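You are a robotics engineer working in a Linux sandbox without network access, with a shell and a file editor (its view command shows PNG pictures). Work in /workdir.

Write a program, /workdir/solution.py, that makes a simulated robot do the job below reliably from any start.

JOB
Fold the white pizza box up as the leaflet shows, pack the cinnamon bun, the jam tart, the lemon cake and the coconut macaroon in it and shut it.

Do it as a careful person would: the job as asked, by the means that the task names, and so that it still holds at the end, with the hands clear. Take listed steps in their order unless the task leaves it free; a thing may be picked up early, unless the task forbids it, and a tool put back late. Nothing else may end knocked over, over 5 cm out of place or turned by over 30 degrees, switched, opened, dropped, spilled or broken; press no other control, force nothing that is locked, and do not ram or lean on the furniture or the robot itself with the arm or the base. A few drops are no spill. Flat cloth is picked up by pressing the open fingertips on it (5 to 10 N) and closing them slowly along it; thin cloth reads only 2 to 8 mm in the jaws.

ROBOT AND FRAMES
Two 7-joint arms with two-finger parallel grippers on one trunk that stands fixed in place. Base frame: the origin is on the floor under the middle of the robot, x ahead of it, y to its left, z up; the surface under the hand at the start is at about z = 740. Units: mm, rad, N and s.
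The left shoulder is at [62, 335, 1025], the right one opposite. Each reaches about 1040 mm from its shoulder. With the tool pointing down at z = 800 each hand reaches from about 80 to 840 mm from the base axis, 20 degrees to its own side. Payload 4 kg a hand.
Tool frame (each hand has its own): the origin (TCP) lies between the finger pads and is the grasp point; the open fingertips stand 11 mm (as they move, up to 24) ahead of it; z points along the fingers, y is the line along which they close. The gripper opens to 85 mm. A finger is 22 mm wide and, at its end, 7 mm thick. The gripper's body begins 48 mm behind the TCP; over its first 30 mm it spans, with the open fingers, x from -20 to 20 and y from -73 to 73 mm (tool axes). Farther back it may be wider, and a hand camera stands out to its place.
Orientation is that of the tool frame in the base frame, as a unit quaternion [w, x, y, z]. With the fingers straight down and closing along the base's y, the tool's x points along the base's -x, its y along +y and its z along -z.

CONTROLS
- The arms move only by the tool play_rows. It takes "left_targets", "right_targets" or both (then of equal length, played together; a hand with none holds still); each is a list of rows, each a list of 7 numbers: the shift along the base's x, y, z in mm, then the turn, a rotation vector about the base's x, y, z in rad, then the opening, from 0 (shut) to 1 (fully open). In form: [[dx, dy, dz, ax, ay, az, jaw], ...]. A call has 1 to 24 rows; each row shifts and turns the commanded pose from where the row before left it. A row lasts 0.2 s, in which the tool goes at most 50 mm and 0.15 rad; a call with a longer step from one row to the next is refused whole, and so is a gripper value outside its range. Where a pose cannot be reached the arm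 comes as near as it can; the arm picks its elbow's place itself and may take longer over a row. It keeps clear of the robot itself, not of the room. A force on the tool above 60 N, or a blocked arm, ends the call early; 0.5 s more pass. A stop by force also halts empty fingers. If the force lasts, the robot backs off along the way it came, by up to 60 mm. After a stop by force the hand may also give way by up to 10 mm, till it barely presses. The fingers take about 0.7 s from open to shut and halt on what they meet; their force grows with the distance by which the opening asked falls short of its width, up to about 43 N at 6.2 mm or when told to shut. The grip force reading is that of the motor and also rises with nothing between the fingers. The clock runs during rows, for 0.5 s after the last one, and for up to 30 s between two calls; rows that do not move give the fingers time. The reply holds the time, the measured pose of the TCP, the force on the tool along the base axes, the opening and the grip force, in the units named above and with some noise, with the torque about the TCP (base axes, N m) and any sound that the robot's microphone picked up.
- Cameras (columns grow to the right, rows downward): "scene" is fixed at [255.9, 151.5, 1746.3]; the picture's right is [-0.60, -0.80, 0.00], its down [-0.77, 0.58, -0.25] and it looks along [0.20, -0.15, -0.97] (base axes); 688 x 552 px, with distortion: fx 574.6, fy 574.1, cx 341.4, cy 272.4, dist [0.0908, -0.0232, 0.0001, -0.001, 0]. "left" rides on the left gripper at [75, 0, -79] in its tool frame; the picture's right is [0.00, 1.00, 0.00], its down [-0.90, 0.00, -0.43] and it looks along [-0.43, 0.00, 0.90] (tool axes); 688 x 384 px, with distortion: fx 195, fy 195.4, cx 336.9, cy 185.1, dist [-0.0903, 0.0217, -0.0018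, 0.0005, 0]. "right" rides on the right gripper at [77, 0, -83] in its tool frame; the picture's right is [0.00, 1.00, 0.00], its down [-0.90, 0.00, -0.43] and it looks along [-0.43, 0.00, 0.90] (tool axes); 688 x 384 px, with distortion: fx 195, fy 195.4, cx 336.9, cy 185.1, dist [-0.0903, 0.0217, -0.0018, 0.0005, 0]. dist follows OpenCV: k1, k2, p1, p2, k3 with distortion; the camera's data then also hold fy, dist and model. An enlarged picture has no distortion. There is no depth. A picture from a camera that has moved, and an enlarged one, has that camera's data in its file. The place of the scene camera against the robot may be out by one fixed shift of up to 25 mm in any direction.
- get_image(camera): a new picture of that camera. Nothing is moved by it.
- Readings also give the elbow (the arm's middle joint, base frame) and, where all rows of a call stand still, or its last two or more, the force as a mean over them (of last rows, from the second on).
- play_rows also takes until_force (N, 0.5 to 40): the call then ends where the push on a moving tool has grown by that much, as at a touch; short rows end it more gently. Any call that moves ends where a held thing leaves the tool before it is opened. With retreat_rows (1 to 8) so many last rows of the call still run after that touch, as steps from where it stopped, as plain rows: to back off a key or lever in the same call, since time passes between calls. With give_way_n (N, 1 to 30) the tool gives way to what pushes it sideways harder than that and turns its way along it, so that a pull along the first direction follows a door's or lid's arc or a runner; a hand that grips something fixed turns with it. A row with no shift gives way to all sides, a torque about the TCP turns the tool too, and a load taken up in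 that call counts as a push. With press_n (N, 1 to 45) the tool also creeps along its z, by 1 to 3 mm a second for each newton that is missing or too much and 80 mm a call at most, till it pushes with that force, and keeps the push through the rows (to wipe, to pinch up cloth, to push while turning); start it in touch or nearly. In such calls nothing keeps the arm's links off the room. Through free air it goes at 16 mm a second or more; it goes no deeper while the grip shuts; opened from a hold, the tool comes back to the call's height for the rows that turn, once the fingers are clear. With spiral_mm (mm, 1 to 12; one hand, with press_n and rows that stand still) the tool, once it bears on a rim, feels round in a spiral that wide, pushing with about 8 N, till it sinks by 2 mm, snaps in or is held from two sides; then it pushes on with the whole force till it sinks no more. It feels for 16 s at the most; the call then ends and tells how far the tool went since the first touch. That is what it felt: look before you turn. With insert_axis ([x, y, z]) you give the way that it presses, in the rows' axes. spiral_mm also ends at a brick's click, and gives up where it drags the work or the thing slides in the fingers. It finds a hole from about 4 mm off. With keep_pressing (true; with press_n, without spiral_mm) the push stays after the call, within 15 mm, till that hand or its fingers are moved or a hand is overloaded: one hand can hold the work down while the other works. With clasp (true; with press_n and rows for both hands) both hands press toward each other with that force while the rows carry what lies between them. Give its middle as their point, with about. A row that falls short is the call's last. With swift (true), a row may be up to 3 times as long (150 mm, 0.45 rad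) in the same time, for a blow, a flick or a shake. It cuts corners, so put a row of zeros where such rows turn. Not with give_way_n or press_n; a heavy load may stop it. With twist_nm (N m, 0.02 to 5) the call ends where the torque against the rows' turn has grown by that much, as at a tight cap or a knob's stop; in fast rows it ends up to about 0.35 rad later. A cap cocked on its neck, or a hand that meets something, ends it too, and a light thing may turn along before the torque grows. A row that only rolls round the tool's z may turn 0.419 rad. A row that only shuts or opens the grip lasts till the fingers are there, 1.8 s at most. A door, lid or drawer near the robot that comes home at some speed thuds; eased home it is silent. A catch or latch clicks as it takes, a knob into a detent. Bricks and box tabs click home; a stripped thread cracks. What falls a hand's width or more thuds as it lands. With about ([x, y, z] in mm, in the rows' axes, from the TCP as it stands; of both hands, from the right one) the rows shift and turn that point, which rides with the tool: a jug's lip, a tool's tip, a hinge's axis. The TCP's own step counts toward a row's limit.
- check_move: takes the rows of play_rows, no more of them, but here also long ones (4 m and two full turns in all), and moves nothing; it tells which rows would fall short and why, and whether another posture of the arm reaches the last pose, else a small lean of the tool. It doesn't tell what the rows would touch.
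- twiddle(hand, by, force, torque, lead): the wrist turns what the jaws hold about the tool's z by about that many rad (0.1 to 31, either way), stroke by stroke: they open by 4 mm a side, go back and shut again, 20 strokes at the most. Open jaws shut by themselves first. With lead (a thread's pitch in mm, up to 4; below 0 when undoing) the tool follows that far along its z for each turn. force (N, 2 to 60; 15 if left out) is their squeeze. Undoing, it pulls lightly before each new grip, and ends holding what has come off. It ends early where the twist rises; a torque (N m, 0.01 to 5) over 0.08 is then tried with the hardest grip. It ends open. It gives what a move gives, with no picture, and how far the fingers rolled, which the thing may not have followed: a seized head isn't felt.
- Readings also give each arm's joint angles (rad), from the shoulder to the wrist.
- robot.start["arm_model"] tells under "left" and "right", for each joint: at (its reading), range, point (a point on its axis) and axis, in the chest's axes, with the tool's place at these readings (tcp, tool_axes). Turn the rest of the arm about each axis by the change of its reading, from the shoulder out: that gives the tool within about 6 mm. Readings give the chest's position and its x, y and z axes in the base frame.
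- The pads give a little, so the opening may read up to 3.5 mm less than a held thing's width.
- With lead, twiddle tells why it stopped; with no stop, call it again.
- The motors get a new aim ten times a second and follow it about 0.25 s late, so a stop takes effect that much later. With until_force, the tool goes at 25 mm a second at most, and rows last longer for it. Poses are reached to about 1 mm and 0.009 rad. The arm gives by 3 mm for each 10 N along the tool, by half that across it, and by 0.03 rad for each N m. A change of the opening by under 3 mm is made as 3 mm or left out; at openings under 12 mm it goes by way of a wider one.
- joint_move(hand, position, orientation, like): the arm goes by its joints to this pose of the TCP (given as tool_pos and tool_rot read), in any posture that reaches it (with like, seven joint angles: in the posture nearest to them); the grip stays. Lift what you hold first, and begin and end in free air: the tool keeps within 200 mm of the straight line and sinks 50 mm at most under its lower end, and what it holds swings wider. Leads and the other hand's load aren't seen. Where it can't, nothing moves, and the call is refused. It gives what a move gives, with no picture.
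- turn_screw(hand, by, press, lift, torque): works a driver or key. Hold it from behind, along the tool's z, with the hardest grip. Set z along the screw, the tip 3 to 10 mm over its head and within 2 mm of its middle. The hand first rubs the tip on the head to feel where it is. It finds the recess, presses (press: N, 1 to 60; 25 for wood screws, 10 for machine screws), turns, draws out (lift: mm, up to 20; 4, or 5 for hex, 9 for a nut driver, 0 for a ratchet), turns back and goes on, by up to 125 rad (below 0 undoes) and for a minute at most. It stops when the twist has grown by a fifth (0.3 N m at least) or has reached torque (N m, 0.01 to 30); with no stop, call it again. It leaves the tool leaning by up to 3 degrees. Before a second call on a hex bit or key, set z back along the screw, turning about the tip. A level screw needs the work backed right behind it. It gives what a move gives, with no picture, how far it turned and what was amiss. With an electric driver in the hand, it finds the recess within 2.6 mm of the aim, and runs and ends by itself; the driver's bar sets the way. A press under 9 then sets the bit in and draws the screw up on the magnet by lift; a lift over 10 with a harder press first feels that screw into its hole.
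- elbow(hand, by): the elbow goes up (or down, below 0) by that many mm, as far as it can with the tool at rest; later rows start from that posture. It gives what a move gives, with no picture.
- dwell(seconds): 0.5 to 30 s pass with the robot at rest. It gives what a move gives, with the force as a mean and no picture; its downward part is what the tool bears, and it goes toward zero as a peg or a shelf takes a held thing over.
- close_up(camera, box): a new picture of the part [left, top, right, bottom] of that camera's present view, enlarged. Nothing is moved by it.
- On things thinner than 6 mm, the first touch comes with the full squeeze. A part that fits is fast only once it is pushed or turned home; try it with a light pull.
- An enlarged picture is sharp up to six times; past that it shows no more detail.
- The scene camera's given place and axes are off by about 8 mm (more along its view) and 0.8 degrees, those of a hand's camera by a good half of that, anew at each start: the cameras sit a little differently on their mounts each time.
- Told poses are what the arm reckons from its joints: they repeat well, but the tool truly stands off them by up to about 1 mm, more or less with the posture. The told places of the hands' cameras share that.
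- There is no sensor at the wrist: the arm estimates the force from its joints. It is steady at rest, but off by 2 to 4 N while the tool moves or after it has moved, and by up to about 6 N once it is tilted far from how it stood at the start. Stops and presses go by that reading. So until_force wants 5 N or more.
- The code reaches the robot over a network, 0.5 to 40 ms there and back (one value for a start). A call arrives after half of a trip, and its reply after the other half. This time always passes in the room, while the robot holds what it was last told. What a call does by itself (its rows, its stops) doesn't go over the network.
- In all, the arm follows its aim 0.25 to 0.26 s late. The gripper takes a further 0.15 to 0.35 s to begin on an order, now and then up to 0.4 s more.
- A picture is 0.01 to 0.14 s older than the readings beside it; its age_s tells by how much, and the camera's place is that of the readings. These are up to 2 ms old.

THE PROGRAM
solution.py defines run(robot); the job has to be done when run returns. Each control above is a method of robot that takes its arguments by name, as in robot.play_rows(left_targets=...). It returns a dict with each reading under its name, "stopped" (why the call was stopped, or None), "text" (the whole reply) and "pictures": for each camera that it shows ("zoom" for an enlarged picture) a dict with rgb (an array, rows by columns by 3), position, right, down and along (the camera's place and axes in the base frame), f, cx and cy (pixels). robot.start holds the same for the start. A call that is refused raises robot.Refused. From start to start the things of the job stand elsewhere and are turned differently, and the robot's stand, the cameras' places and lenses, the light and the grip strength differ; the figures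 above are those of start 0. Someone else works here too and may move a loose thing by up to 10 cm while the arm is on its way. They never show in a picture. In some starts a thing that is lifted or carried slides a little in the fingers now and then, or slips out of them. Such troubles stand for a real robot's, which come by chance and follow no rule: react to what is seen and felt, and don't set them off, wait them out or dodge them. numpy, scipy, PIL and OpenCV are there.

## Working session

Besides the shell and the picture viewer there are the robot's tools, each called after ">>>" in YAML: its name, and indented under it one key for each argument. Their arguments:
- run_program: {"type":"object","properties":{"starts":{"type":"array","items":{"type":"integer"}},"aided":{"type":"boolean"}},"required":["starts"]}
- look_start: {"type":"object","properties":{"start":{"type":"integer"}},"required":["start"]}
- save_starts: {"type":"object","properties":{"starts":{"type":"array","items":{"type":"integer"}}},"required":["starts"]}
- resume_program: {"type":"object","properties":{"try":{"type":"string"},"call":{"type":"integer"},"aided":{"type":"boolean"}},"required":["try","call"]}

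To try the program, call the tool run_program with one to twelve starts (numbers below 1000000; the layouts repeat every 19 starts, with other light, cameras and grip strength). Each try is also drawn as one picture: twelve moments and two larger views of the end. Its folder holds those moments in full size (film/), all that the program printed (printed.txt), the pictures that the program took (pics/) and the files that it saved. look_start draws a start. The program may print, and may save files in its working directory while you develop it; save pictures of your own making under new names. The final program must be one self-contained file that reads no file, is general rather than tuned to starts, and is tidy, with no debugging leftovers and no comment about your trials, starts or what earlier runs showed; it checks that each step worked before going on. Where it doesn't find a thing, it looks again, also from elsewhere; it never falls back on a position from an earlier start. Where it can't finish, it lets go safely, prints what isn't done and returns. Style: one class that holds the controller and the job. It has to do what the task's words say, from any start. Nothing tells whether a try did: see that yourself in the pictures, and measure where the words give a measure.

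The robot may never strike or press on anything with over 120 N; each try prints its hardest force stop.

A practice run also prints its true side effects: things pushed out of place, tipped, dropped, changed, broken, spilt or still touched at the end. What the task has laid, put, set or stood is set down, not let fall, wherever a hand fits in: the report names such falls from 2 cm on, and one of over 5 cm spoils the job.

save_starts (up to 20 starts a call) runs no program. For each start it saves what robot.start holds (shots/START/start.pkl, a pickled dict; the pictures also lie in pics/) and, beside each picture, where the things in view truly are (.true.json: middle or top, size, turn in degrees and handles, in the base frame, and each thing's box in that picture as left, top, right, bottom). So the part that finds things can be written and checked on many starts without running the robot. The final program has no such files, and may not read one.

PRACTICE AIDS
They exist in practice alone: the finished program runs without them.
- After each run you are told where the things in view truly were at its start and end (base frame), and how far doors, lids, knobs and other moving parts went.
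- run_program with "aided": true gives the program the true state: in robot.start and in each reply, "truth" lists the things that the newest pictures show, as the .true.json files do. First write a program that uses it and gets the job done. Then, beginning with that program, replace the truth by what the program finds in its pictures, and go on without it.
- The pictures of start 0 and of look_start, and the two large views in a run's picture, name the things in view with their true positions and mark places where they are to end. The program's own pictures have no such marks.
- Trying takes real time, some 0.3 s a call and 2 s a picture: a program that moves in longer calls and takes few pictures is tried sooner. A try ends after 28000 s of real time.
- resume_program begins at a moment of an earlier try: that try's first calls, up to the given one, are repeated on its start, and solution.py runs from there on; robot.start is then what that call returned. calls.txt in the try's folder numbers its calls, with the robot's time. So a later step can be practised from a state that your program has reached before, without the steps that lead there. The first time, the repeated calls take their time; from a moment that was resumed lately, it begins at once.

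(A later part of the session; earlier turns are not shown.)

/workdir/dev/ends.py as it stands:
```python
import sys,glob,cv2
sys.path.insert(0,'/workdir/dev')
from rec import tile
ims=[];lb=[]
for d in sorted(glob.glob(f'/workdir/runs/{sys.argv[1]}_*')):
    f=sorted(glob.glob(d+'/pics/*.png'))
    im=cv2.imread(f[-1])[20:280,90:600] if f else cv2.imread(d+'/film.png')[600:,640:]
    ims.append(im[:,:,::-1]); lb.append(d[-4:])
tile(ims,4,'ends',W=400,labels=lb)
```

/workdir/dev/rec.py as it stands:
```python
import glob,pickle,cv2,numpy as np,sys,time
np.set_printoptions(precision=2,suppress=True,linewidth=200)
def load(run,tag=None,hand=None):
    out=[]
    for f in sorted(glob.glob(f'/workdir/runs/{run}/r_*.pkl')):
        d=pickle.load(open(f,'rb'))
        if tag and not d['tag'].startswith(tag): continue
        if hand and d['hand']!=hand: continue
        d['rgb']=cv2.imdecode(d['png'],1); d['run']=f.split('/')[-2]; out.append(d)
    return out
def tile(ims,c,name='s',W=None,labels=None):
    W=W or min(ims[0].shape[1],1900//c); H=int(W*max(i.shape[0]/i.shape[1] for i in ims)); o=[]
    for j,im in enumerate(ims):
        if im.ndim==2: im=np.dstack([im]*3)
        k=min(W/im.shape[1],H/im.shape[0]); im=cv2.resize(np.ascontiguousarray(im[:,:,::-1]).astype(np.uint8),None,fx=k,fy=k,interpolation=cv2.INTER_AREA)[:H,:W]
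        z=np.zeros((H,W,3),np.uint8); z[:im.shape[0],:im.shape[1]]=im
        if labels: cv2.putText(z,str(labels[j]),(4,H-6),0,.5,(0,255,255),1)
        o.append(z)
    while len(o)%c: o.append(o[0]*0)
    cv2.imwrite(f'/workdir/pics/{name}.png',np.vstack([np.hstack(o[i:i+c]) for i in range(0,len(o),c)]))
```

View /workdir/pics/ends.png

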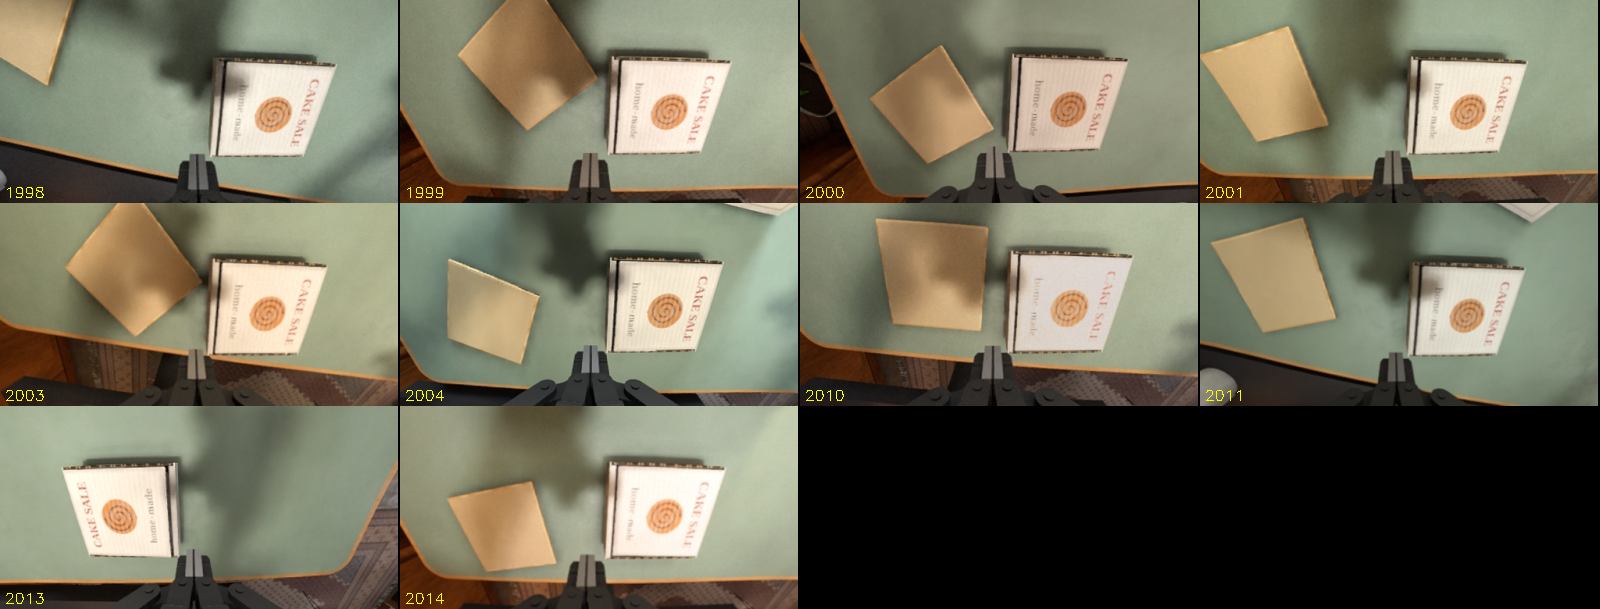

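>>> run_program:
  starts: [2002,2005,2006,2007,2008,2009,2012,2015,2016]

```text
start 2002: the program ran to its end; ended at 899 s after 514 calls; force stops 0; side effects: none; picture: runs/084_start2002/film.png
truly, at the start (base frame, mm): white pizza box middle [369.0, -206.0, 741.0], turned -146.0 degrees; cinnamon bun middle [333.0, 201.0, 759.0], turned -98.0 degrees; white pizza box inside top [370.0, -208.0, 743.0], turned -146.0 degrees; jam tart middle [321.0, 118.0, 759.0], turned -18.0 degrees; lemon cake middle [416.0, 189.0, 760.0], turned 62.0 degrees; coconut macaroon middle [404.0, 106.0, 761.0], turned 142.0 degrees; white pizza box left back ear middle [511.0, -238.0, 741.0], turned to 0.0 degrees (shut 90.0, open 0.0); white pizza box left side middle [453.0, -150.0, 741.0], turned to -0.0 degrees (shut 90.0, open 0.0); small cake board middle [369.0, 153.0, 744.0], turned 82.0 degrees; pizza box leaflet middle [729.0, -183.0, 873.0], turned -93.0 degrees; white pizza box back wall middle [428.0, -295.0, 741.0], turned to -0.0 degrees (shut 90.0, open 0.0); white pizza box left lid wing middle [561.0, -331.0, 741.0], turned to 0.0 degrees (shut 90.0, open 0.0); white pizza box lid middle [484.0, -379.0, 741.0], turned to 0.0 degrees (shut 90.0, open 0.0); white pizza box left front ear middle [393.0, -61.0, 741.0], turned to -0.0 degrees (shut 90.0, open 0.0); white pizza box front wall middle [310.0, -118.0, 741.0], turned to -0.0 degrees (shut 90.0, open 0.0); white pizza box right back ear middle [343.0, -350.0, 741.0], turned to 0.0 degrees (shut 90.0, open 0.0)
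truly, at the end (base frame, mm): white pizza box middle [384.0, -233.0, 741.0], turned -166.0 degrees; cinnamon bun middle [419.0, -256.0, 753.0], turned -98.0 degrees; white pizza box inside top [384.0, -235.0, 743.0], turned -166.0 degrees; jam tart middle [350.0, -216.0, 753.0], turned -17.0 degrees; lemon cake middle [363.0, -270.0, 754.0], turned 63.0 degrees; coconut macaroon middle [405.0, -201.0, 755.0], turned 141.0 degrees; white pizza box back wall middle [403.0, -314.0, 766.0], turned to 87.6 degrees (shut 90.0, open 0.0); white pizza box right back ear middle [355.0, -320.0, 766.0], turned to 91.9 degrees (shut 90.0, open 0.0); white pizza box left back ear middle [450.0, -297.0, 766.0], turned to 91.9 degrees (shut 90.0, open 0.0); white pizza box lid middle [385.0, -240.0, 792.0], turned to 91.5 degrees (shut 90.0, open 0.0); white pizza box right lid wing middle [316.0, -254.0, 773.0], turned to 95.5 degrees (shut 90.0, open 0.0); white pizza box right side middle [309.0, -252.0, 766.0], turned to 90.2 degrees (shut 90.0, open 0.0); white pizza box left lid wing middle [453.0, -220.0, 773.0], turned to 94.6 degrees (shut 90.0, open 0.0); white pizza box left side middle [458.0, -215.0, 766.0], turned to 90.2 degrees (shut 90.0, open 0.0); small red t-shirt middle [673.0, -550.0, 772.0], its own corners (two of the hem, then the upper outer ends) [[594.0, -555.0, 741.0], [666.0, -547.0, 741.0], [722.0, -649.0, 741.0], [619.0, -474.0, 741.0]], the middle of its top edge [757.0, -573.0, 745.0], 20% lying open; white pizza box wall top middle [365.0, -157.0, 791.0], turned to 86.4 degrees (shut 90.0, open 0.0)
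truly, parts that move: white pizza box left back ear turns from 90 (shut) to 0 (open) degrees: 0 at the start, -73.3 to 164.1 on the way, 91.9 at the end; white pizza box left side turns from 90 (shut) to 0 (open) degrees: -0 at the start, -0 to 159.3 on the way, 90.2 at the end; white pizza box back wall turns from 90 (shut) to 0 (open) degrees: -0 at the start, -0.9 to 90.7 on the way, 87.6 at the end; white pizza box left lid wing turns from 90 (shut) to 0 (open) degrees: 0 at the start, 0 to 162.4 on the way, 94.6 at the end; white pizza box lid turns from 90 (shut) to 0 (open) degrees: 0 at the start, -1.6 to 91.5 on the way, 91.5 at the end; white pizza box left front ear turns from 90 (shut) to 0 (open) degrees: -0 at the start, -73.4 to 148.8 on the way, 89.6 at the end; white pizza box front wall turns from 90 (shut) to 0 (open) degrees: -0 at the start, -0 to 91.5 on the way, 89.4 at the end; white pizza box right back ear turns from 90 (shut) to 0 (open) degrees: 0 at the start, -76.7 to 164 on the way, 91.9 at the end
The box is folded, packed and shut.

start 2005: the program ran to its end; ended at 886 s after 521 calls; force stops 0; side effects: none; picture: runs/084_start2005/film.png
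truly, at the start (base frame, mm): white pizza box middle [452.0, -223.0, 741.0], turned -167.0 degrees; cinnamon bun middle [360.0, 137.0, 759.0], turned -54.0 degrees; white pizza box inside top [452.0, -224.0, 743.0], turned -167.0 degrees; jam tart middle [410.0, 70.0, 759.0], turned 26.0 degrees; lemon cake middle [428.0, 187.0, 760.0], turned 106.0 degrees; coconut macaroon middle [477.0, 119.0, 761.0], turned -174.0 degrees; white pizza box left side middle [551.0, -200.0, 741.0], turned to -0.0 degrees (shut 90.0, open 0.0); white pizza box left front ear middle [526.0, -95.0, 741.0], turned to -0.0 degrees (shut 90.0, open 0.0); white pizza box front wall middle [428.0, -119.0, 741.0], turned to -0.0 degrees (shut 90.0, open 0.0); white pizza box left back ear middle [574.0, -303.0, 741.0], turned to 0.0 degrees (shut 90.0, open 0.0); white pizza box back wall middle [476.0, -326.0, 741.0], turned to -0.0 degrees (shut 90.0, open 0.0); white pizza box wall top middle [422.0, -92.0, 741.0], turned to -0.0 degrees (shut 90.0, open 0.0); small cake board middle [419.0, 128.0, 744.0], turned 126.0 degrees; white pizza box inner wall middle [416.0, -65.0, 741.0], turned to 0.0 degrees (shut 90.0, open 0.0); white pizza box right side middle [353.0, -245.0, 741.0], turned to -0.0 degrees (shut 90.0, open 0.0); pizza box leaflet middle [764.0, -247.0, 873.0], turned -89.0 degrees
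truly, at the end (base frame, mm): white pizza box middle [475.0, -95.0, 741.0], turned -179.0 degrees; cinnamon bun middle [505.0, -125.0, 753.0], turned -54.0 degrees; white pizza box inside top [475.0, -96.0, 743.0], turned -179.0 degrees; jam tart middle [448.0, -70.0, 753.0], turned -47.0 degrees; lemon cake middle [449.0, -126.0, 754.0], turned 106.0 degrees; coconut macaroon middle [503.0, -66.0, 755.0], turned -175.0 degrees; white pizza box right back ear middle [428.0, -172.0, 766.0], turned to 92.7 degrees (shut 90.0, open 0.0); white pizza box back wall middle [477.0, -177.0, 766.0], turned to 87.7 degrees (shut 90.0, open 0.0); white pizza box left back ear middle [525.0, -171.0, 766.0], turned to 92.7 degrees (shut 90.0, open 0.0)
truly, parts that move: white pizza box left side turns from 90 (shut) to 0 (open) degrees: -0 at the start, -0 to 159.4 on the way, 90.2 at the end; white pizza box left front ear turns from 90 (shut) to 0 (open) degrees: -0 at the start, -73.7 to 149.4 on the way, 89.6 at the end; white pizza box front wall turns from 90 (shut) to 0 (open) degrees: -0 at the start, -0 to 91.1 on the way, 89.4 at the end; white pizza box left back ear turns from 90 (shut) to 0 (open) degrees: 0 at the start, -73.6 to 164.7 on the way, 92.7 at the end; white pizza box back wall turns from 90 (shut) to 0 (open) degrees: -0 at the start, -0.1 to 90.7 on the way, 87.7 at the end; white pizza box wall top turns from 90 (shut) to 0 (open) degrees: -0 at the start, -0.1 to 98.4 on the way, 86.9 at the end; white pizza box inner wall turns from 90 (shut) to 0 (open) degrees: 0 at the start, -1.8 to 108.3 on the way, 92.2 at the end; white pizza box right side turns from 90 (shut) to 0 (open) degrees: -0 at the start, -0 to 160.3 on the way, 90.3 at the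 end
The box is folded, packed and shut.

start 2006: the program ran to its end; ended at 1030 s after 582 calls; force stops 0; side effects: none; picture: runs/084_start2006/film.png
truly, at the start (base frame, mm): white pizza box middle [561.0, -197.0, 741.0], turned -146.0 degrees; cinnamon bun middle [639.0, 41.0, 759.0], turned -1.0 degrees; white pizza box inside top [562.0, -199.0, 743.0], turned -146.0 degrees; jam tart middle [723.0, 39.0, 759.0], turned 79.0 degrees; lemon cake middle [641.0, 125.0, 760.0], turned 159.0 degrees; coconut macaroon middle [725.0, 123.0, 761.0], turned -121.0 degrees; white pizza box right side middle [477.0, -254.0, 741.0], turned to -0.0 degrees (shut 90.0, open 0.0); white pizza box right front ear middle [417.0, -165.0, 741.0], turned to -0.0 degrees (shut 90.0, open 0.0); white pizza box right back ear middle [537.0, -341.0, 741.0], turned to 0.0 degrees (shut 90.0, open 0.0); white pizza box front wall middle [502.0, -109.0, 741.0], turned to -0.0 degrees (shut 90.0, open 0.0); white pizza box back wall middle [621.0, -285.0, 741.0], turned to -0.0 degrees (shut 90.0, open 0.0); white pizza box wall top middle [486.0, -86.0, 741.0], turned to -0.0 degrees (shut 90.0, open 0.0); white pizza box inner wall middle [471.0, -63.0, 741.0], turned to 0.0 degrees (shut 90.0, open 0.0); white pizza box left side middle [645.0, -141.0, 741.0], turned to -0.0 degrees (shut 90.0, open 0.0); white pizza box right lid wing middle [604.0, -423.0, 741.0], turned to 0.0 degrees (shut 90.0, open 0.0); white pizza box left front ear middle [585.0, -52.0, 741.0], turned to -0.0 degrees (shut 90.0, open 0.0)
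truly, at the end (base frame, mm): white pizza box middle [546.0, -111.0, 741.0], turned -170.0 degrees; cinnamon bun middle [580.0, -136.0, 753.0], turned -2.0 degrees; white pizza box inside top [546.0, -113.0, 743.0], turned -170.0 degrees; jam tart middle [515.0, -91.0, 753.0], turned 77.0 degrees; lemon cake middle [523.0, -145.0, 754.0], turned 160.0 degrees; coconut macaroon middle [568.0, -80.0, 755.0], turned -121.0 degrees; white pizza box right back ear middle [511.0, -195.0, 766.0], turned to 93.7 degrees (shut 90.0, open 0.0); white pizza box back wall middle [561.0, -192.0, 766.0], turned to 87.7 degrees (shut 90.0, open 0.0); white pizza box right lid wing middle [476.0, -127.0, 774.0], turned to 90.7 degrees (shut 90.0, open 0.0); white pizza box right side middle [471.0, -125.0, 766.0], turned to 90.6 degrees (shut 90.0, open 0.0)
truly, parts that move: white pizza box right side turns from 90 (shut) to 0 (open) degrees: -0 at the start, -0 to 160.4 on the way, 90.6 at the end; white pizza box right front ear turns from 90 (shut) to 0 (open) degrees: -0 at the start, -77 to 150.1 on the way, 89.6 at the end; white pizza box right back ear turns from 90 (shut) to 0 (open) degrees: 0 at the start, -77 to 172 on the way, 93.7 at the end; white pizza box front wall turns from 90 (shut) to 0 (open) degrees: -0 at the start, -0 to 90.7 on the way, 89.4 at the end; white pizza box back wall turns from 90 (shut) to 0 (open) degrees: -0 at the start, -0.1 to 90.9 on the way, 87.7 at the end; white pizza box wall top turns from 90 (shut) to 0 (open) degrees: -0 at the start, -0 to 98.4 on the way, 91.8 at the end; white pizza box inner wall turns from 90 (shut) to 0 (open) degrees: 0 at the start, -4.4 to 109.3 on the way, 87.3 at the end; white pizza box left side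 turns from 90 (shut) to 0 (open) degrees: -0 at the start, -0 to 159.3 on the way, 90 at the end
The box is folded, packed and shut.

start 2007: the program ran to its end; ended at 914 s after 524 calls; force stops 0; side effects: none; picture: runs/084_start2007/film.png
truly, at the start (base frame, mm): white pizza box middle [518.0, -2.0, 741.0], turned -166.0 degrees; cinnamon bun middle [597.0, 335.0, 759.0], turned -111.0 degrees; white pizza box inside top [518.0, -4.0, 743.0], turned -166.0 degrees; jam tart middle [567.0, 257.0, 759.0], turned -31.0 degrees; lemon cake middle [675.0, 305.0, 760.0], turned 49.0 degrees; coconut macaroon middle [645.0, 227.0, 761.0], turned 129.0 degrees; white pizza box right side middle [420.0, -27.0, 741.0], turned to -0.0 degrees (shut 90.0, open 0.0); white pizza box right front ear middle [393.0, 77.0, 741.0], turned to -0.0 degrees (shut 90.0, open 0.0); white pizza box right back ear middle [446.0, -130.0, 741.0], turned to 0.0 degrees (shut 90.0, open 0.0); white pizza box front wall middle [491.0, 101.0, 741.0], turned to -0.0 degrees (shut 90.0, open 0.0); white pizza box back wall middle [544.0, -105.0, 741.0], turned to -0.0 degrees (shut 90.0, open 0.0); white pizza box wall top middle [484.0, 128.0, 741.0], turned to -0.0 degrees (shut 90.0, open 0.0); small cake board middle [621.0, 281.0, 744.0], turned 69.0 degrees; white pizza box inner wall middle [478.0, 154.0, 741.0], turned to 0.0 degrees (shut 90.0, open 0.0); white pizza box right lid wing middle [482.0, -229.0, 741.0], turned to 0.0 degrees (shut 90.0, open 0.0); white pizza box left side middle [616.0, 23.0, 741.0], turned to -0.0 degrees (shut 90.0, open 0.0)
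truly, at the end (base frame, mm): white pizza box middle [517.0, -48.0, 741.0], turned -179.0 degrees; cinnamon bun middle [547.0, -78.0, 753.0], turned -141.0 degrees; white pizza box inside top [517.0, -50.0, 743.0], turned -179.0 degrees; jam tart middle [489.0, -25.0, 753.0], turned -29.0 degrees; lemon cake middle [490.0, -78.0, 754.0], turned 50.0 degrees; coconut macaroon middle [545.0, -22.0, 755.0], turned 129.0 degrees; small cake board middle [621.0, 281.0, 744.0], turned 69.0 degrees; white pizza box right back ear middle [470.0, -126.0, 766.0], turned to 91.3 degrees (shut 90.0, open 0.0)
truly, parts that move: white pizza box right side turns from 90 (shut) to 0 (open) degrees: -0 at the start, -0 to 160.3 on the way, 90.5 at the end; white pizza box right front ear turns from 90 (shut) to 0 (open) degrees: -0 at the start, -76.7 to 147.5 on the way, 89.6 at the end; white pizza box right back ear turns from 90 (shut) to 0 (open) degrees: 0 at the start, -76.7 to 159.1 on the way, 91.3 at the end; white pizza box front wall turns from 90 (shut) to 0 (open) degrees: -0 at the start, -0.1 to 91.1 on the way, 89.4 at the end; white pizza box back wall turns from 90 (shut) to 0 (open) degrees: -0 at the start, -0.2 to 90.6 on the way, 87.6 at the end; white pizza box wall top turns from 90 (shut) to 0 (open) degrees: -0 at the start, -0 to 98.7 on the way, 89 at the end; white pizza box inner wall turns from 90 (shut) to 0 (open) degrees: 0 at the start, -5.1 to 109.3 on the way, 90.1 at the end; white pizza box right lid wing turns from 90 (shut) to 0 (open) degrees: 0 at the start, 0 to 162.5 on the way, 94.9 at the end
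The box is folded, packed and shut.

start 2008: the program ran to its end; ended at 617 s after 341 calls; force stops 0; side effects: none; picture: runs/084_start2008/film.png
truly, at the start (base frame, mm): white pizza box middle [550.0, -164.0, 741.0], turned -172.0 degrees; cinnamon bun middle [370.0, 208.0, 759.0], turned -26.0 degrees; white pizza box inside top [550.0, -166.0, 743.0], turned -172.0 degrees; jam tart middle [445.0, 170.0, 759.0], turned 54.0 degrees; lemon cake middle [408.0, 283.0, 760.0], turned 134.0 degrees; coconut macaroon middle [483.0, 246.0, 761.0], turned -146.0 degrees; small cake board middle [426.0, 227.0, 744.0], turned 154.0 degrees; white pizza box right side middle [450.0, -178.0, 741.0], turned to -0.0 degrees (shut 90.0, open 0.0); white pizza box right front ear middle [435.0, -72.0, 741.0], turned to -0.0 degrees (shut 90.0, open 0.0); white pizza box right back ear middle [465.0, -283.0, 741.0], turned to 0.0 degrees (shut 90.0, open 0.0); white pizza box front wall middle [535.0, -59.0, 741.0], turned to -0.0 degrees (shut 90.0, open 0.0); white pizza box wall top middle [531.0, -31.0, 741.0], turned to -0.0 degrees (shut 90.0, open 0.0); white pizza box back wall middle [565.0, -269.0, 741.0], turned to -0.0 degrees (shut 90.0, open 0.0); white pizza box inner wall middle [527.0, -4.0, 741.0], turned to 0.0 degrees (shut 90.0, open 0.0); white pizza box left side middle [650.0, -150.0, 741.0], turned to -0.0 degrees (shut 90.0, open 0.0); white pizza box right lid wing middle [490.0, -385.0, 741.0], turned to 0.0 degrees (shut 90.0, open 0.0)
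truly, at the end (base frame, mm): white pizza box middle [468.0, -141.0, 741.0], turned 173.0 degrees; cinnamon bun middle [370.0, 208.0, 759.0], turned -26.0 degrees; white pizza box inside top [468.0, -142.0, 743.0], turned 173.0 degrees; jam tart middle [445.0, 170.0, 759.0], turned 54.0 degrees; lemon cake middle [408.0, 283.0, 760.0], turned 134.0 degrees; coconut macaroon middle [483.0, 246.0, 761.0], turned -146.0 degrees; white pizza box right front ear middle [427.0, -57.0, 770.0], turned to 89.6 degrees (shut 90.0, open 0.0); white pizza box left front ear middle [525.0, -70.0, 767.0], turned to 92.2 degrees (shut 90.0, open 0.0); white pizza box right back ear middle [407.0, -213.0, 769.0], turned to 87.2 degrees (shut 90.0, open 0.0); white pizza box left back ear middle [509.0, -221.0, 766.0], turned to 97.0 degrees (shut 90.0, open 0.0); white pizza box inner wall middle [481.0, -38.0, 754.0], turned to 93.6 degrees (shut 90.0, open 0.0); white pizza box left side middle [545.0, -150.0, 766.0], turned to 89.0 degrees (shut 90.0, open 0.0); white pizza box wall top middle [484.0, -14.0, 759.0], turned to 88.7 degrees (shut 90.0, open 0.0); white pizza box right side middle [389.0, -131.0, 766.0], turned to 82.3 degrees (shut 90.0, open 0.0); white pizza box front wall middle [481.0, -36.0, 749.0], turned to 17.1 degrees (shut 90.0, open 0.0); white pizza box back wall middle [456.0, -246.0, 741.0], turned to 0.0 degrees (shut 90.0, open 0.0)
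truly, parts that move: white pizza box right side turns from 90 (shut) to 0 (open) degrees: -0 at the start, -0 to 160.6 on the way, 82.3 at the end; white pizza box right front ear turns from 90 (shut) to 0 (open) degrees: -0 at the start, -77.7 to 150.2 on the way, 89.6 at the end; white pizza box right back ear turns from 90 (shut) to 0 (open) degrees: 0 at the start, -77.7 to 162.3 on the way, 87.2 at the end; white pizza box front wall turns from 90 (shut) to 0 (open) degrees: -0 at the start, -0 to 91 on the way, 17.1 at the end; white pizza box wall top turns from 90 (shut) to 0 (open) degrees: -0 at the start, -1.5 to 98.3 on the way, 88.7 at the end; white pizza box back wall turns from 90 (shut) to 0 (open) degrees: -0 at the start, -1.1 to 2.7 on the way, 0 at the end; white pizza box inner wall turns from 90 (shut) to 0 (open) degrees: 0 at the start, 0 to 101.1 on the way, 93.6 at the end; white pizza box left side turns from 90 (shut) to 0 (open) degrees: -0 at the start, -0 to 159.6 on the way, 89 at the end
Stopped: the tabs do not click into their slots. Not done: latch the front wall, crease the back wall and the flap, fold the wings and raise the lid, pack the pastries, shut the box.

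start 2009: the program ran to its end; ended at 952 s after 546 calls; force stops 0; side effects: none; picture: runs/084_start2009/film.png
truly, at the start (base frame, mm): white pizza box middle [611.0, -271.0, 741.0], turned -155.0 degrees; cinnamon bun middle [539.0, 165.0, 759.0], turned -165.0 degrees; white pizza box inside top [612.0, -272.0, 743.0], turned -155.0 degrees; jam tart middle [457.0, 143.0, 759.0], turned -85.0 degrees; lemon cake middle [560.0, 83.0, 760.0], turned -5.0 degrees; coconut macaroon middle [478.0, 62.0, 761.0], turned 75.0 degrees; small cake board middle [508.0, 113.0, 744.0], turned 15.0 degrees; white pizza box right side middle [520.0, -314.0, 741.0], turned to 0.0 degrees (shut 90.0, open 0.0); white pizza box right front ear middle [474.0, -217.0, 742.0], turned to 0.0 degrees (shut 90.0, open 0.0); white pizza box front wall middle [566.0, -175.0, 742.0], turned to 0.0 degrees (shut 90.0, open 0.0); white pizza box wall top middle [554.0, -150.0, 742.0], turned to 0.0 degrees (shut 90.0, open 0.0); white pizza box right back ear middle [566.0, -410.0, 741.0], turned to 0.0 degrees (shut 90.0, open 0.0); white pizza box inner wall middle [542.0, -125.0, 742.0], turned to 0.0 degrees (shut 90.0, open 0.0); white pizza box back wall middle [657.0, -367.0, 742.0], turned to 0.1 degrees (shut 90.0, open 0.0); white pizza box left side middle [703.0, -227.0, 741.0], turned to 0.0 degrees (shut 90.0, open 0.0); white pizza box left front ear middle [656.0, -130.0, 741.0], turned to -0.0 degrees (shut 90.0, open 0.0)
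truly, at the end (base frame, mm): white pizza box middle [545.0, -100.0, 741.0], turned 180.0 degrees; cinnamon bun middle [574.0, -130.0, 753.0], turned -165.0 degrees; white pizza box inside top [545.0, -101.0, 743.0], turned 180.0 degrees; jam tart middle [517.0, -73.0, 753.0], turned -85.0 degrees; lemon cake middle [518.0, -129.0, 754.0], turned -4.0 degrees; coconut macaroon middle [569.0, -71.0, 755.0], turned 75.0 degrees; white pizza box right back ear middle [496.0, -177.0, 766.0], turned to 90.5 degrees (shut 90.0, open 0.0); white pizza box back wall middle [545.0, -182.0, 766.0], turned to 87.5 degrees (shut 90.0, open 0.0); white pizza box left back ear middle [594.0, -178.0, 766.0], turned to 89.8 degrees (shut 90.0, open 0.0)
truly, parts that move: white pizza box right side turns from 90 (shut) to 0 (open) degrees: 0 at the start, 0 to 160.2 on the way, 90 at the end; white pizza box right front ear turns from 90 (shut) to 0 (open) degrees: 0 at the start, -76.3 to 148.2 on the way, 89.6 at the end; white pizza box front wall turns from 90 (shut) to 0 (open) degrees: 0 at the start, 0 to 91.5 on the way, 89.4 at the end; white pizza box wall top turns from 90 (shut) to 0 (open) degrees: 0 at the start, -2 to 97.6 on the way, 91.9 at the end; white pizza box right back ear turns from 90 (shut) to 0 (open) degrees: 0 at the start, -76.2 to 161.2 on the way, 90.5 at the end; white pizza box inner wall turns from 90 (shut) to 0 (open) degrees: 0 at the start, 0 to 108.7 on the way, 87.3 at the end; white pizza box back wall turns from 90 (shut) to 0 (open) degrees: 0.1 at the start, -0.9 to 90.5 on the way, 87.5 at the end; white pizza box left side turns from 90 (shut) to 0 (open) degrees: 0 at the start, 0 to 158.4 on the way, 89.9 at the end
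The box is folded, packed and shut.

start 2012: the program ran to its end; ended at 895 s after 514 calls; force stops 0; side effects: none; picture: runs/084_start2012/film.png
truly, at the start (base frame, mm): white pizza box middle [426.0, -72.0, 741.0], turned 155.0 degrees; cinnamon bun middle [354.0, 301.0, 759.0], turned -57.0 degrees; white pizza box inside top [425.0, -74.0, 743.0], turned 155.0 degrees; jam tart middle [399.0, 231.0, 759.0], turned 23.0 degrees; lemon cake middle [425.0, 347.0, 760.0], turned 103.0 degrees; coconut macaroon middle [470.0, 276.0, 761.0], turned -177.0 degrees; white pizza box front wall middle [471.0, 25.0, 741.0], turned to -0.0 degrees (shut 90.0, open 0.0); white pizza box wall top middle [482.0, 50.0, 741.0], turned to -0.0 degrees (shut 90.0, open 0.0); white pizza box inner wall middle [494.0, 75.0, 741.0], turned to 0.0 degrees (shut 90.0, open 0.0); white pizza box left front ear middle [563.0, -17.0, 741.0], turned to -0.0 degrees (shut 90.0, open 0.0); white pizza box left side middle [518.0, -114.0, 741.0], turned to -0.0 degrees (shut 90.0, open 0.0); white pizza box right front ear middle [379.0, 68.0, 741.0], turned to -0.0 degrees (shut 90.0, open 0.0); white pizza box right side middle [334.0, -30.0, 741.0], turned to -0.0 degrees (shut 90.0, open 0.0); white pizza box back wall middle [382.0, -169.0, 741.0], turned to -0.0 degrees (shut 90.0, open 0.0); white pizza box left back ear middle [474.0, -210.0, 741.0], turned to 0.0 degrees (shut 90.0, open 0.0); white pizza box right back ear middle [290.0, -126.0, 741.0], turned to 0.0 degrees (shut 90.0, open 0.0)
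truly, at the end (base frame, mm): white pizza box middle [500.0, -45.0, 741.0], turned -179.0 degrees; cinnamon bun middle [529.0, -76.0, 753.0], turned -59.0 degrees; white pizza box inside top [500.0, -47.0, 743.0], turned -179.0 degrees; jam tart middle [472.0, -19.0, 753.0], turned 23.0 degrees; lemon cake middle [473.0, -76.0, 754.0], turned 96.0 degrees; coconut macaroon middle [529.0, -19.0, 755.0], turned -179.0 degrees; small cake board middle [412.0, 289.0, 744.0], turned 123.0 degrees; small red t-shirt middle [723.0, -501.0, 772.0], its own corners (two of the hem, then the upper outer ends) [[644.0, -505.0, 741.0], [716.0, -497.0, 741.0], [772.0, -599.0, 741.0], [668.0, -424.0, 741.0]], the middle of its top edge [807.0, -523.0, 745.0], 20% lying open; white pizza box right back ear middle [453.0, -123.0, 765.0], turned to 92.9 degrees (shut 90.0, open 0.0)
truly, parts that move: white pizza box front wall turns from 90 (shut) to 0 (open) degrees: -0 at the start, -0 to 90.9 on the way, 89.4 at the end; white pizza box wall top turns from 90 (shut) to 0 (open) degrees: -0 at the start, -0 to 98.7 on the way, 92.4 at the end; white pizza box inner wall turns from 90 (shut) to 0 (open) degrees: 0 at the start, -7.4 to 108.8 on the way, 86.8 at the end; white pizza box left front ear turns from 90 (shut) to 0 (open) degrees: -0 at the start, -72.5 to 151.1 on the way, 89.6 at the end; white pizza box left side turns from 90 (shut) to 0 (open) degrees: -0 at the start, -0 to 159 on the way, 90.5 at the end; white pizza box right front ear turns from 90 (shut) to 0 (open) degrees: -0 at the start, -75.4 to 152.2 on the way, 89.6 at the end; white pizza box right side turns from 90 (shut) to 0 (open) degrees: -0 at the start, -0 to 159.9 on the way, 91.1 at the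 end; white pizza box back wall turns from 90 (shut) to 0 (open) degrees: -0 at the start, -0.1 to 90.7 on the way, 87.7 at the end
The box is folded, packed and shut.

start 2015: the program ran to its end; ended at 961 s after 537 calls; force stops 0; side effects: none; picture: runs/084_start2015/film.png
truly, at the start (base frame, mm): white pizza box middle [403.0, -196.0, 741.0], turned -173.0 degrees; cinnamon bun middle [508.0, 32.0, 759.0], turned 8.0 degrees; white pizza box inside top [404.0, -198.0, 743.0], turned -173.0 degrees; jam tart middle [591.0, 43.0, 759.0], turned 88.0 degrees; lemon cake middle [497.0, 115.0, 760.0], turned 168.0 degrees; coconut macaroon middle [580.0, 126.0, 761.0], turned -112.0 degrees; white pizza box left side middle [504.0, -184.0, 741.0], turned to -0.0 degrees (shut 90.0, open 0.0); small cake board middle [544.0, 79.0, 744.0], turned -172.0 degrees; white pizza box left front ear middle [491.0, -78.0, 741.0], turned to -0.0 degrees (shut 90.0, open 0.0); white pizza box left back ear middle [516.0, -289.0, 741.0], turned to 0.0 degrees (shut 90.0, open 0.0); white pizza box front wall middle [391.0, -91.0, 741.0], turned to -0.0 degrees (shut 90.0, open 0.0); white pizza box back wall middle [416.0, -302.0, 741.0], turned to -0.0 degrees (shut 90.0, open 0.0); white pizza box wall top middle [387.0, -63.0, 741.0], turned to -0.0 degrees (shut 90.0, open 0.0); white pizza box inner wall middle [384.0, -36.0, 741.0], turned to 0.0 degrees (shut 90.0, open 0.0); white pizza box right side middle [303.0, -209.0, 741.0], turned to 0.0 degrees (shut 90.0, open 0.0); white pizza box left lid wing middle [519.0, -394.0, 741.0], turned to 0.0 degrees (shut 90.0, open 0.0)
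truly, at the end (base frame, mm): white pizza box middle [500.0, -153.0, 741.0], turned -176.0 degrees; cinnamon bun middle [528.0, -181.0, 753.0], turned 20.0 degrees; white pizza box inside top [500.0, -154.0, 743.0], turned -176.0 degrees; jam tart middle [471.0, -128.0, 753.0], turned 99.0 degrees; lemon cake middle [474.0, -183.0, 754.0], turned -178.0 degrees; coconut macaroon middle [526.0, -124.0, 755.0], turned -100.0 degrees; white pizza box right back ear middle [456.0, -234.0, 766.0], turned to 89.9 degrees (shut 90.0, open 0.0); white pizza box back wall middle [505.0, -235.0, 766.0], turned to 87.4 degrees (shut 90.0, open 0.0); white pizza box left back ear middle [553.0, -228.0, 766.0], turned to 89.9 degrees (shut 90.0, open 0.0); white pizza box right lid wing middle [430.0, -161.0, 772.0], turned to 95.8 degrees (shut 90.0, open 0.0); white pizza box lid middle [500.0, -160.0, 791.0], turned to 92.0 degrees (shut 90.0, open 0.0); white pizza box right side middle [423.0, -157.0, 766.0], turned to 90.1 degrees (shut 90.0, open 0.0)
truly, parts that move: white pizza box left side turns from 90 (shut) to 0 (open) degrees: -0 at the start, -0 to 159.6 on the way, 90.1 at the end; white pizza box left front ear turns from 90 (shut) to 0 (open) degrees: -0 at the start, -74.3 to 149.8 on the way, 89.6 at the end; white pizza box left back ear turns from 90 (shut) to 0 (open) degrees: 0 at the start, -74.3 to 163.9 on the way, 89.9 at the end; white pizza box front wall turns from 90 (shut) to 0 (open) degrees: -0 at the start, -0 to 91.2 on the way, 89.4 at the end; white pizza box back wall turns from 90 (shut) to 0 (open) degrees: -0 at the start, -0.2 to 90.5 on the way, 87.4 at the end; white pizza box wall top turns from 90 (shut) to 0 (open) degrees: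 -0 at the start, -1.6 to 98.1 on the way, 90.3 at the end; white pizza box inner wall turns from 90 (shut) to 0 (open) degrees: 0 at the start, 0 to 109.1 on the way, 88.9 at the end; white pizza box right side turns from 90 (shut) to 0 (open) degrees: 0 at the start, 0 to 160.3 on the way, 90.1 at the end
The box is folded, packed and shut.

start 2016: the program ran to its end; ended at 906 s after 522 calls; force stops 1, the hardest at 60 N; side effects: none; picture: runs/084_start2016/film.png
truly, at the start (base frame, mm): white pizza box middle [507.0, -249.0, 741.0], turned -168.0 degrees; cinnamon bun middle [438.0, 136.0, 759.0], turned -15.0 degrees; white pizza box inside top [507.0, -251.0, 743.0], turned -168.0 degrees; jam tart middle [519.0, 115.0, 759.0], turned 65.0 degrees; lemon cake middle [459.0, 217.0, 760.0], turned 145.0 degrees; coconut macaroon middle [541.0, 196.0, 761.0], turned -135.0 degrees; small cake board middle [489.0, 166.0, 744.0], turned 165.0 degrees; white pizza box right front ear middle [385.0, -166.0, 741.0], turned to -0.0 degrees (shut 90.0, open 0.0); white pizza box front wall middle [484.0, -145.0, 741.0], turned to -0.0 degrees (shut 90.0, open 0.0); white pizza box wall top middle [478.0, -118.0, 741.0], turned to -0.0 degrees (shut 90.0, open 0.0); white pizza box inner wall middle [472.0, -91.0, 741.0], turned to 0.0 degrees (shut 90.0, open 0.0); white pizza box right side middle [408.0, -271.0, 741.0], turned to -0.0 degrees (shut 90.0, open 0.0); white pizza box left front ear middle [582.0, -123.0, 741.0], turned to -0.0 degrees (shut 90.0, open 0.0); white pizza box left side middle [605.0, -228.0, 741.0], turned to -0.0 degrees (shut 90.0, open 0.0); white pizza box right back ear middle [430.0, -374.0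, 741.0], turned to 0.0 degrees (shut 90.0, open 0.0); white pizza box back wall middle [529.0, -353.0, 741.0], turned to -0.0 degrees (shut 90.0, open 0.0)
truly, at the end (base frame, mm): white pizza box middle [485.0, -62.0, 741.0], turned -179.0 degrees; cinnamon bun middle [514.0, -94.0, 753.0], turned -16.0 degrees; white pizza box inside top [485.0, -64.0, 743.0], turned -179.0 degrees; jam tart middle [457.0, -37.0, 753.0], turned 65.0 degrees; lemon cake middle [459.0, -92.0, 754.0], turned 146.0 degrees; coconut macaroon middle [513.0, -36.0, 755.0], turned -135.0 degrees; white pizza box right back ear middle [438.0, -140.0, 766.0], turned to 93.7 degrees (shut 90.0, open 0.0); white pizza box back wall middle [487.0, -145.0, 766.0], turned to 87.8 degrees (shut 90.0, open 0.0); small cake board middle [489.0, 166.0, 744.0], turned 165.0 degrees
truly, parts that move: white pizza box right front ear turns from 90 (shut) to 0 (open) degrees: -0 at the start, -77.5 to 149.6 on the way, 89.6 at the end; white pizza box front wall turns from 90 (shut) to 0 (open) degrees: -0 at the start, -0 to 91.1 on the way, 89.4 at the end; white pizza box wall top turns from 90 (shut) to 0 (open) degrees: -0 at the start, -0 to 98.4 on the way, 85.7 at the end; white pizza box inner wall turns from 90 (shut) to 0 (open) degrees: 0 at the start, -3.2 to 109.3 on the way, 93.5 at the end; white pizza box right side turns from 90 (shut) to 0 (open) degrees: -0 at the start, -0 to 160.6 on the way, 90.4 at the end; white pizza box left front ear turns from 90 (shut) to 0 (open) degrees: -0 at the start, -74.2 to 147.9 on the way, 89.6 at the end; white pizza box left side turns from 90 (shut) to 0 (open) degrees: -0 at the start, -0 to 159.5 on the way, 90.3 at the end; white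 pizza box right back ear turns from 90 (shut) to 0 (open) degrees: 0 at the start, -77.5 to 165.1 on the way, 93.7 at the end
The box is folded, packed and shut.
```

```bash
cd /workdir && python3 dev/ends.py 084 && cmp solution.py dev/final_083.py && echo same
```

```text
same
```

View /workdir/pics/ends.png

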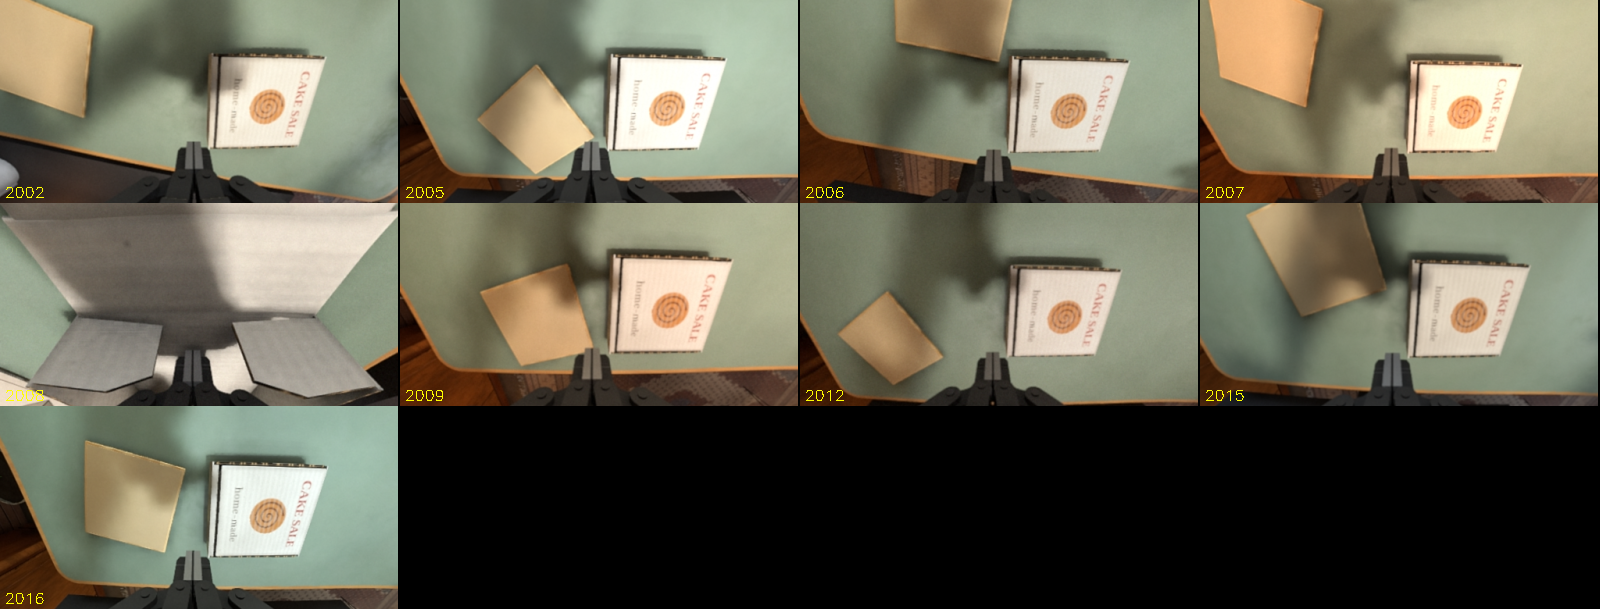

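```bash
cd /workdir && cmp solution.py dev/final_083.py && echo same; ls runs/084_start2008 | head; ls runs/084_start2008/pics | head -100; cat runs/084_start2008/printed.txt | head -40
```

```text
same
calls.txt
film
film.png
pics
printed.txt
solution.py
000_left.json
000_left.png
000_right.json
000_right.png
000_scene.json
000_scene.png
006_left.json
006_left.png
007_right.json
007_right.png
010_left.json
010_left.png
011_right.json
011_right.png
015_right.json
015_right.png
018_right.json
018_right.png
020_right.json
020_right.png
023_right.json
023_right.png
025_right.json
025_right.png
029_left.json
029_left.png
032_left.json
032_left.png
034_left.json
034_left.png
037_left.json
037_left.png
039_left.json
039_left.png
042_left.json
042_left.png
048_left.json
048_left.png
049_right.json
049_right.png
067_left.json
067_left.png
068_right.json
068_right.png
078_left.json
078_left.png
079_right.json
079_right.png
090_right.json
090_right.png
094_left.json
094_left.png
107_left.json
107_left.png
108_right.json
108_right.png
111_left.json
111_left.png
112_right.json
112_right.png
130_left.json
130_left.png
131_right.json
131_right.png
140_left.json
140_left.png
141_right.json
141_right.png
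151_left.json
151_left.png
152_right.json
152_right.png
156_left.json
156_left.png
162_left.json
162_left.png
163_right.json
163_right.png
170_left.json
170_left.png
171_right.json
171_right.png
173_left.json
173_left.png
174_right.json
174_right.png
181_left.json
181_left.png
182_right.json
182_right.png
187_right.json
187_right.png
192_left.json
192_left.png
193_right.json
193_right.png
200_left.json
200_left.png
201_right.json
201_right.png
Stopped: the tabs do not click into their slots. Not done: latch the front wall, crease the back wall and the flap, fold the wings and raise the lid, pack the pastries, shut the box.
```

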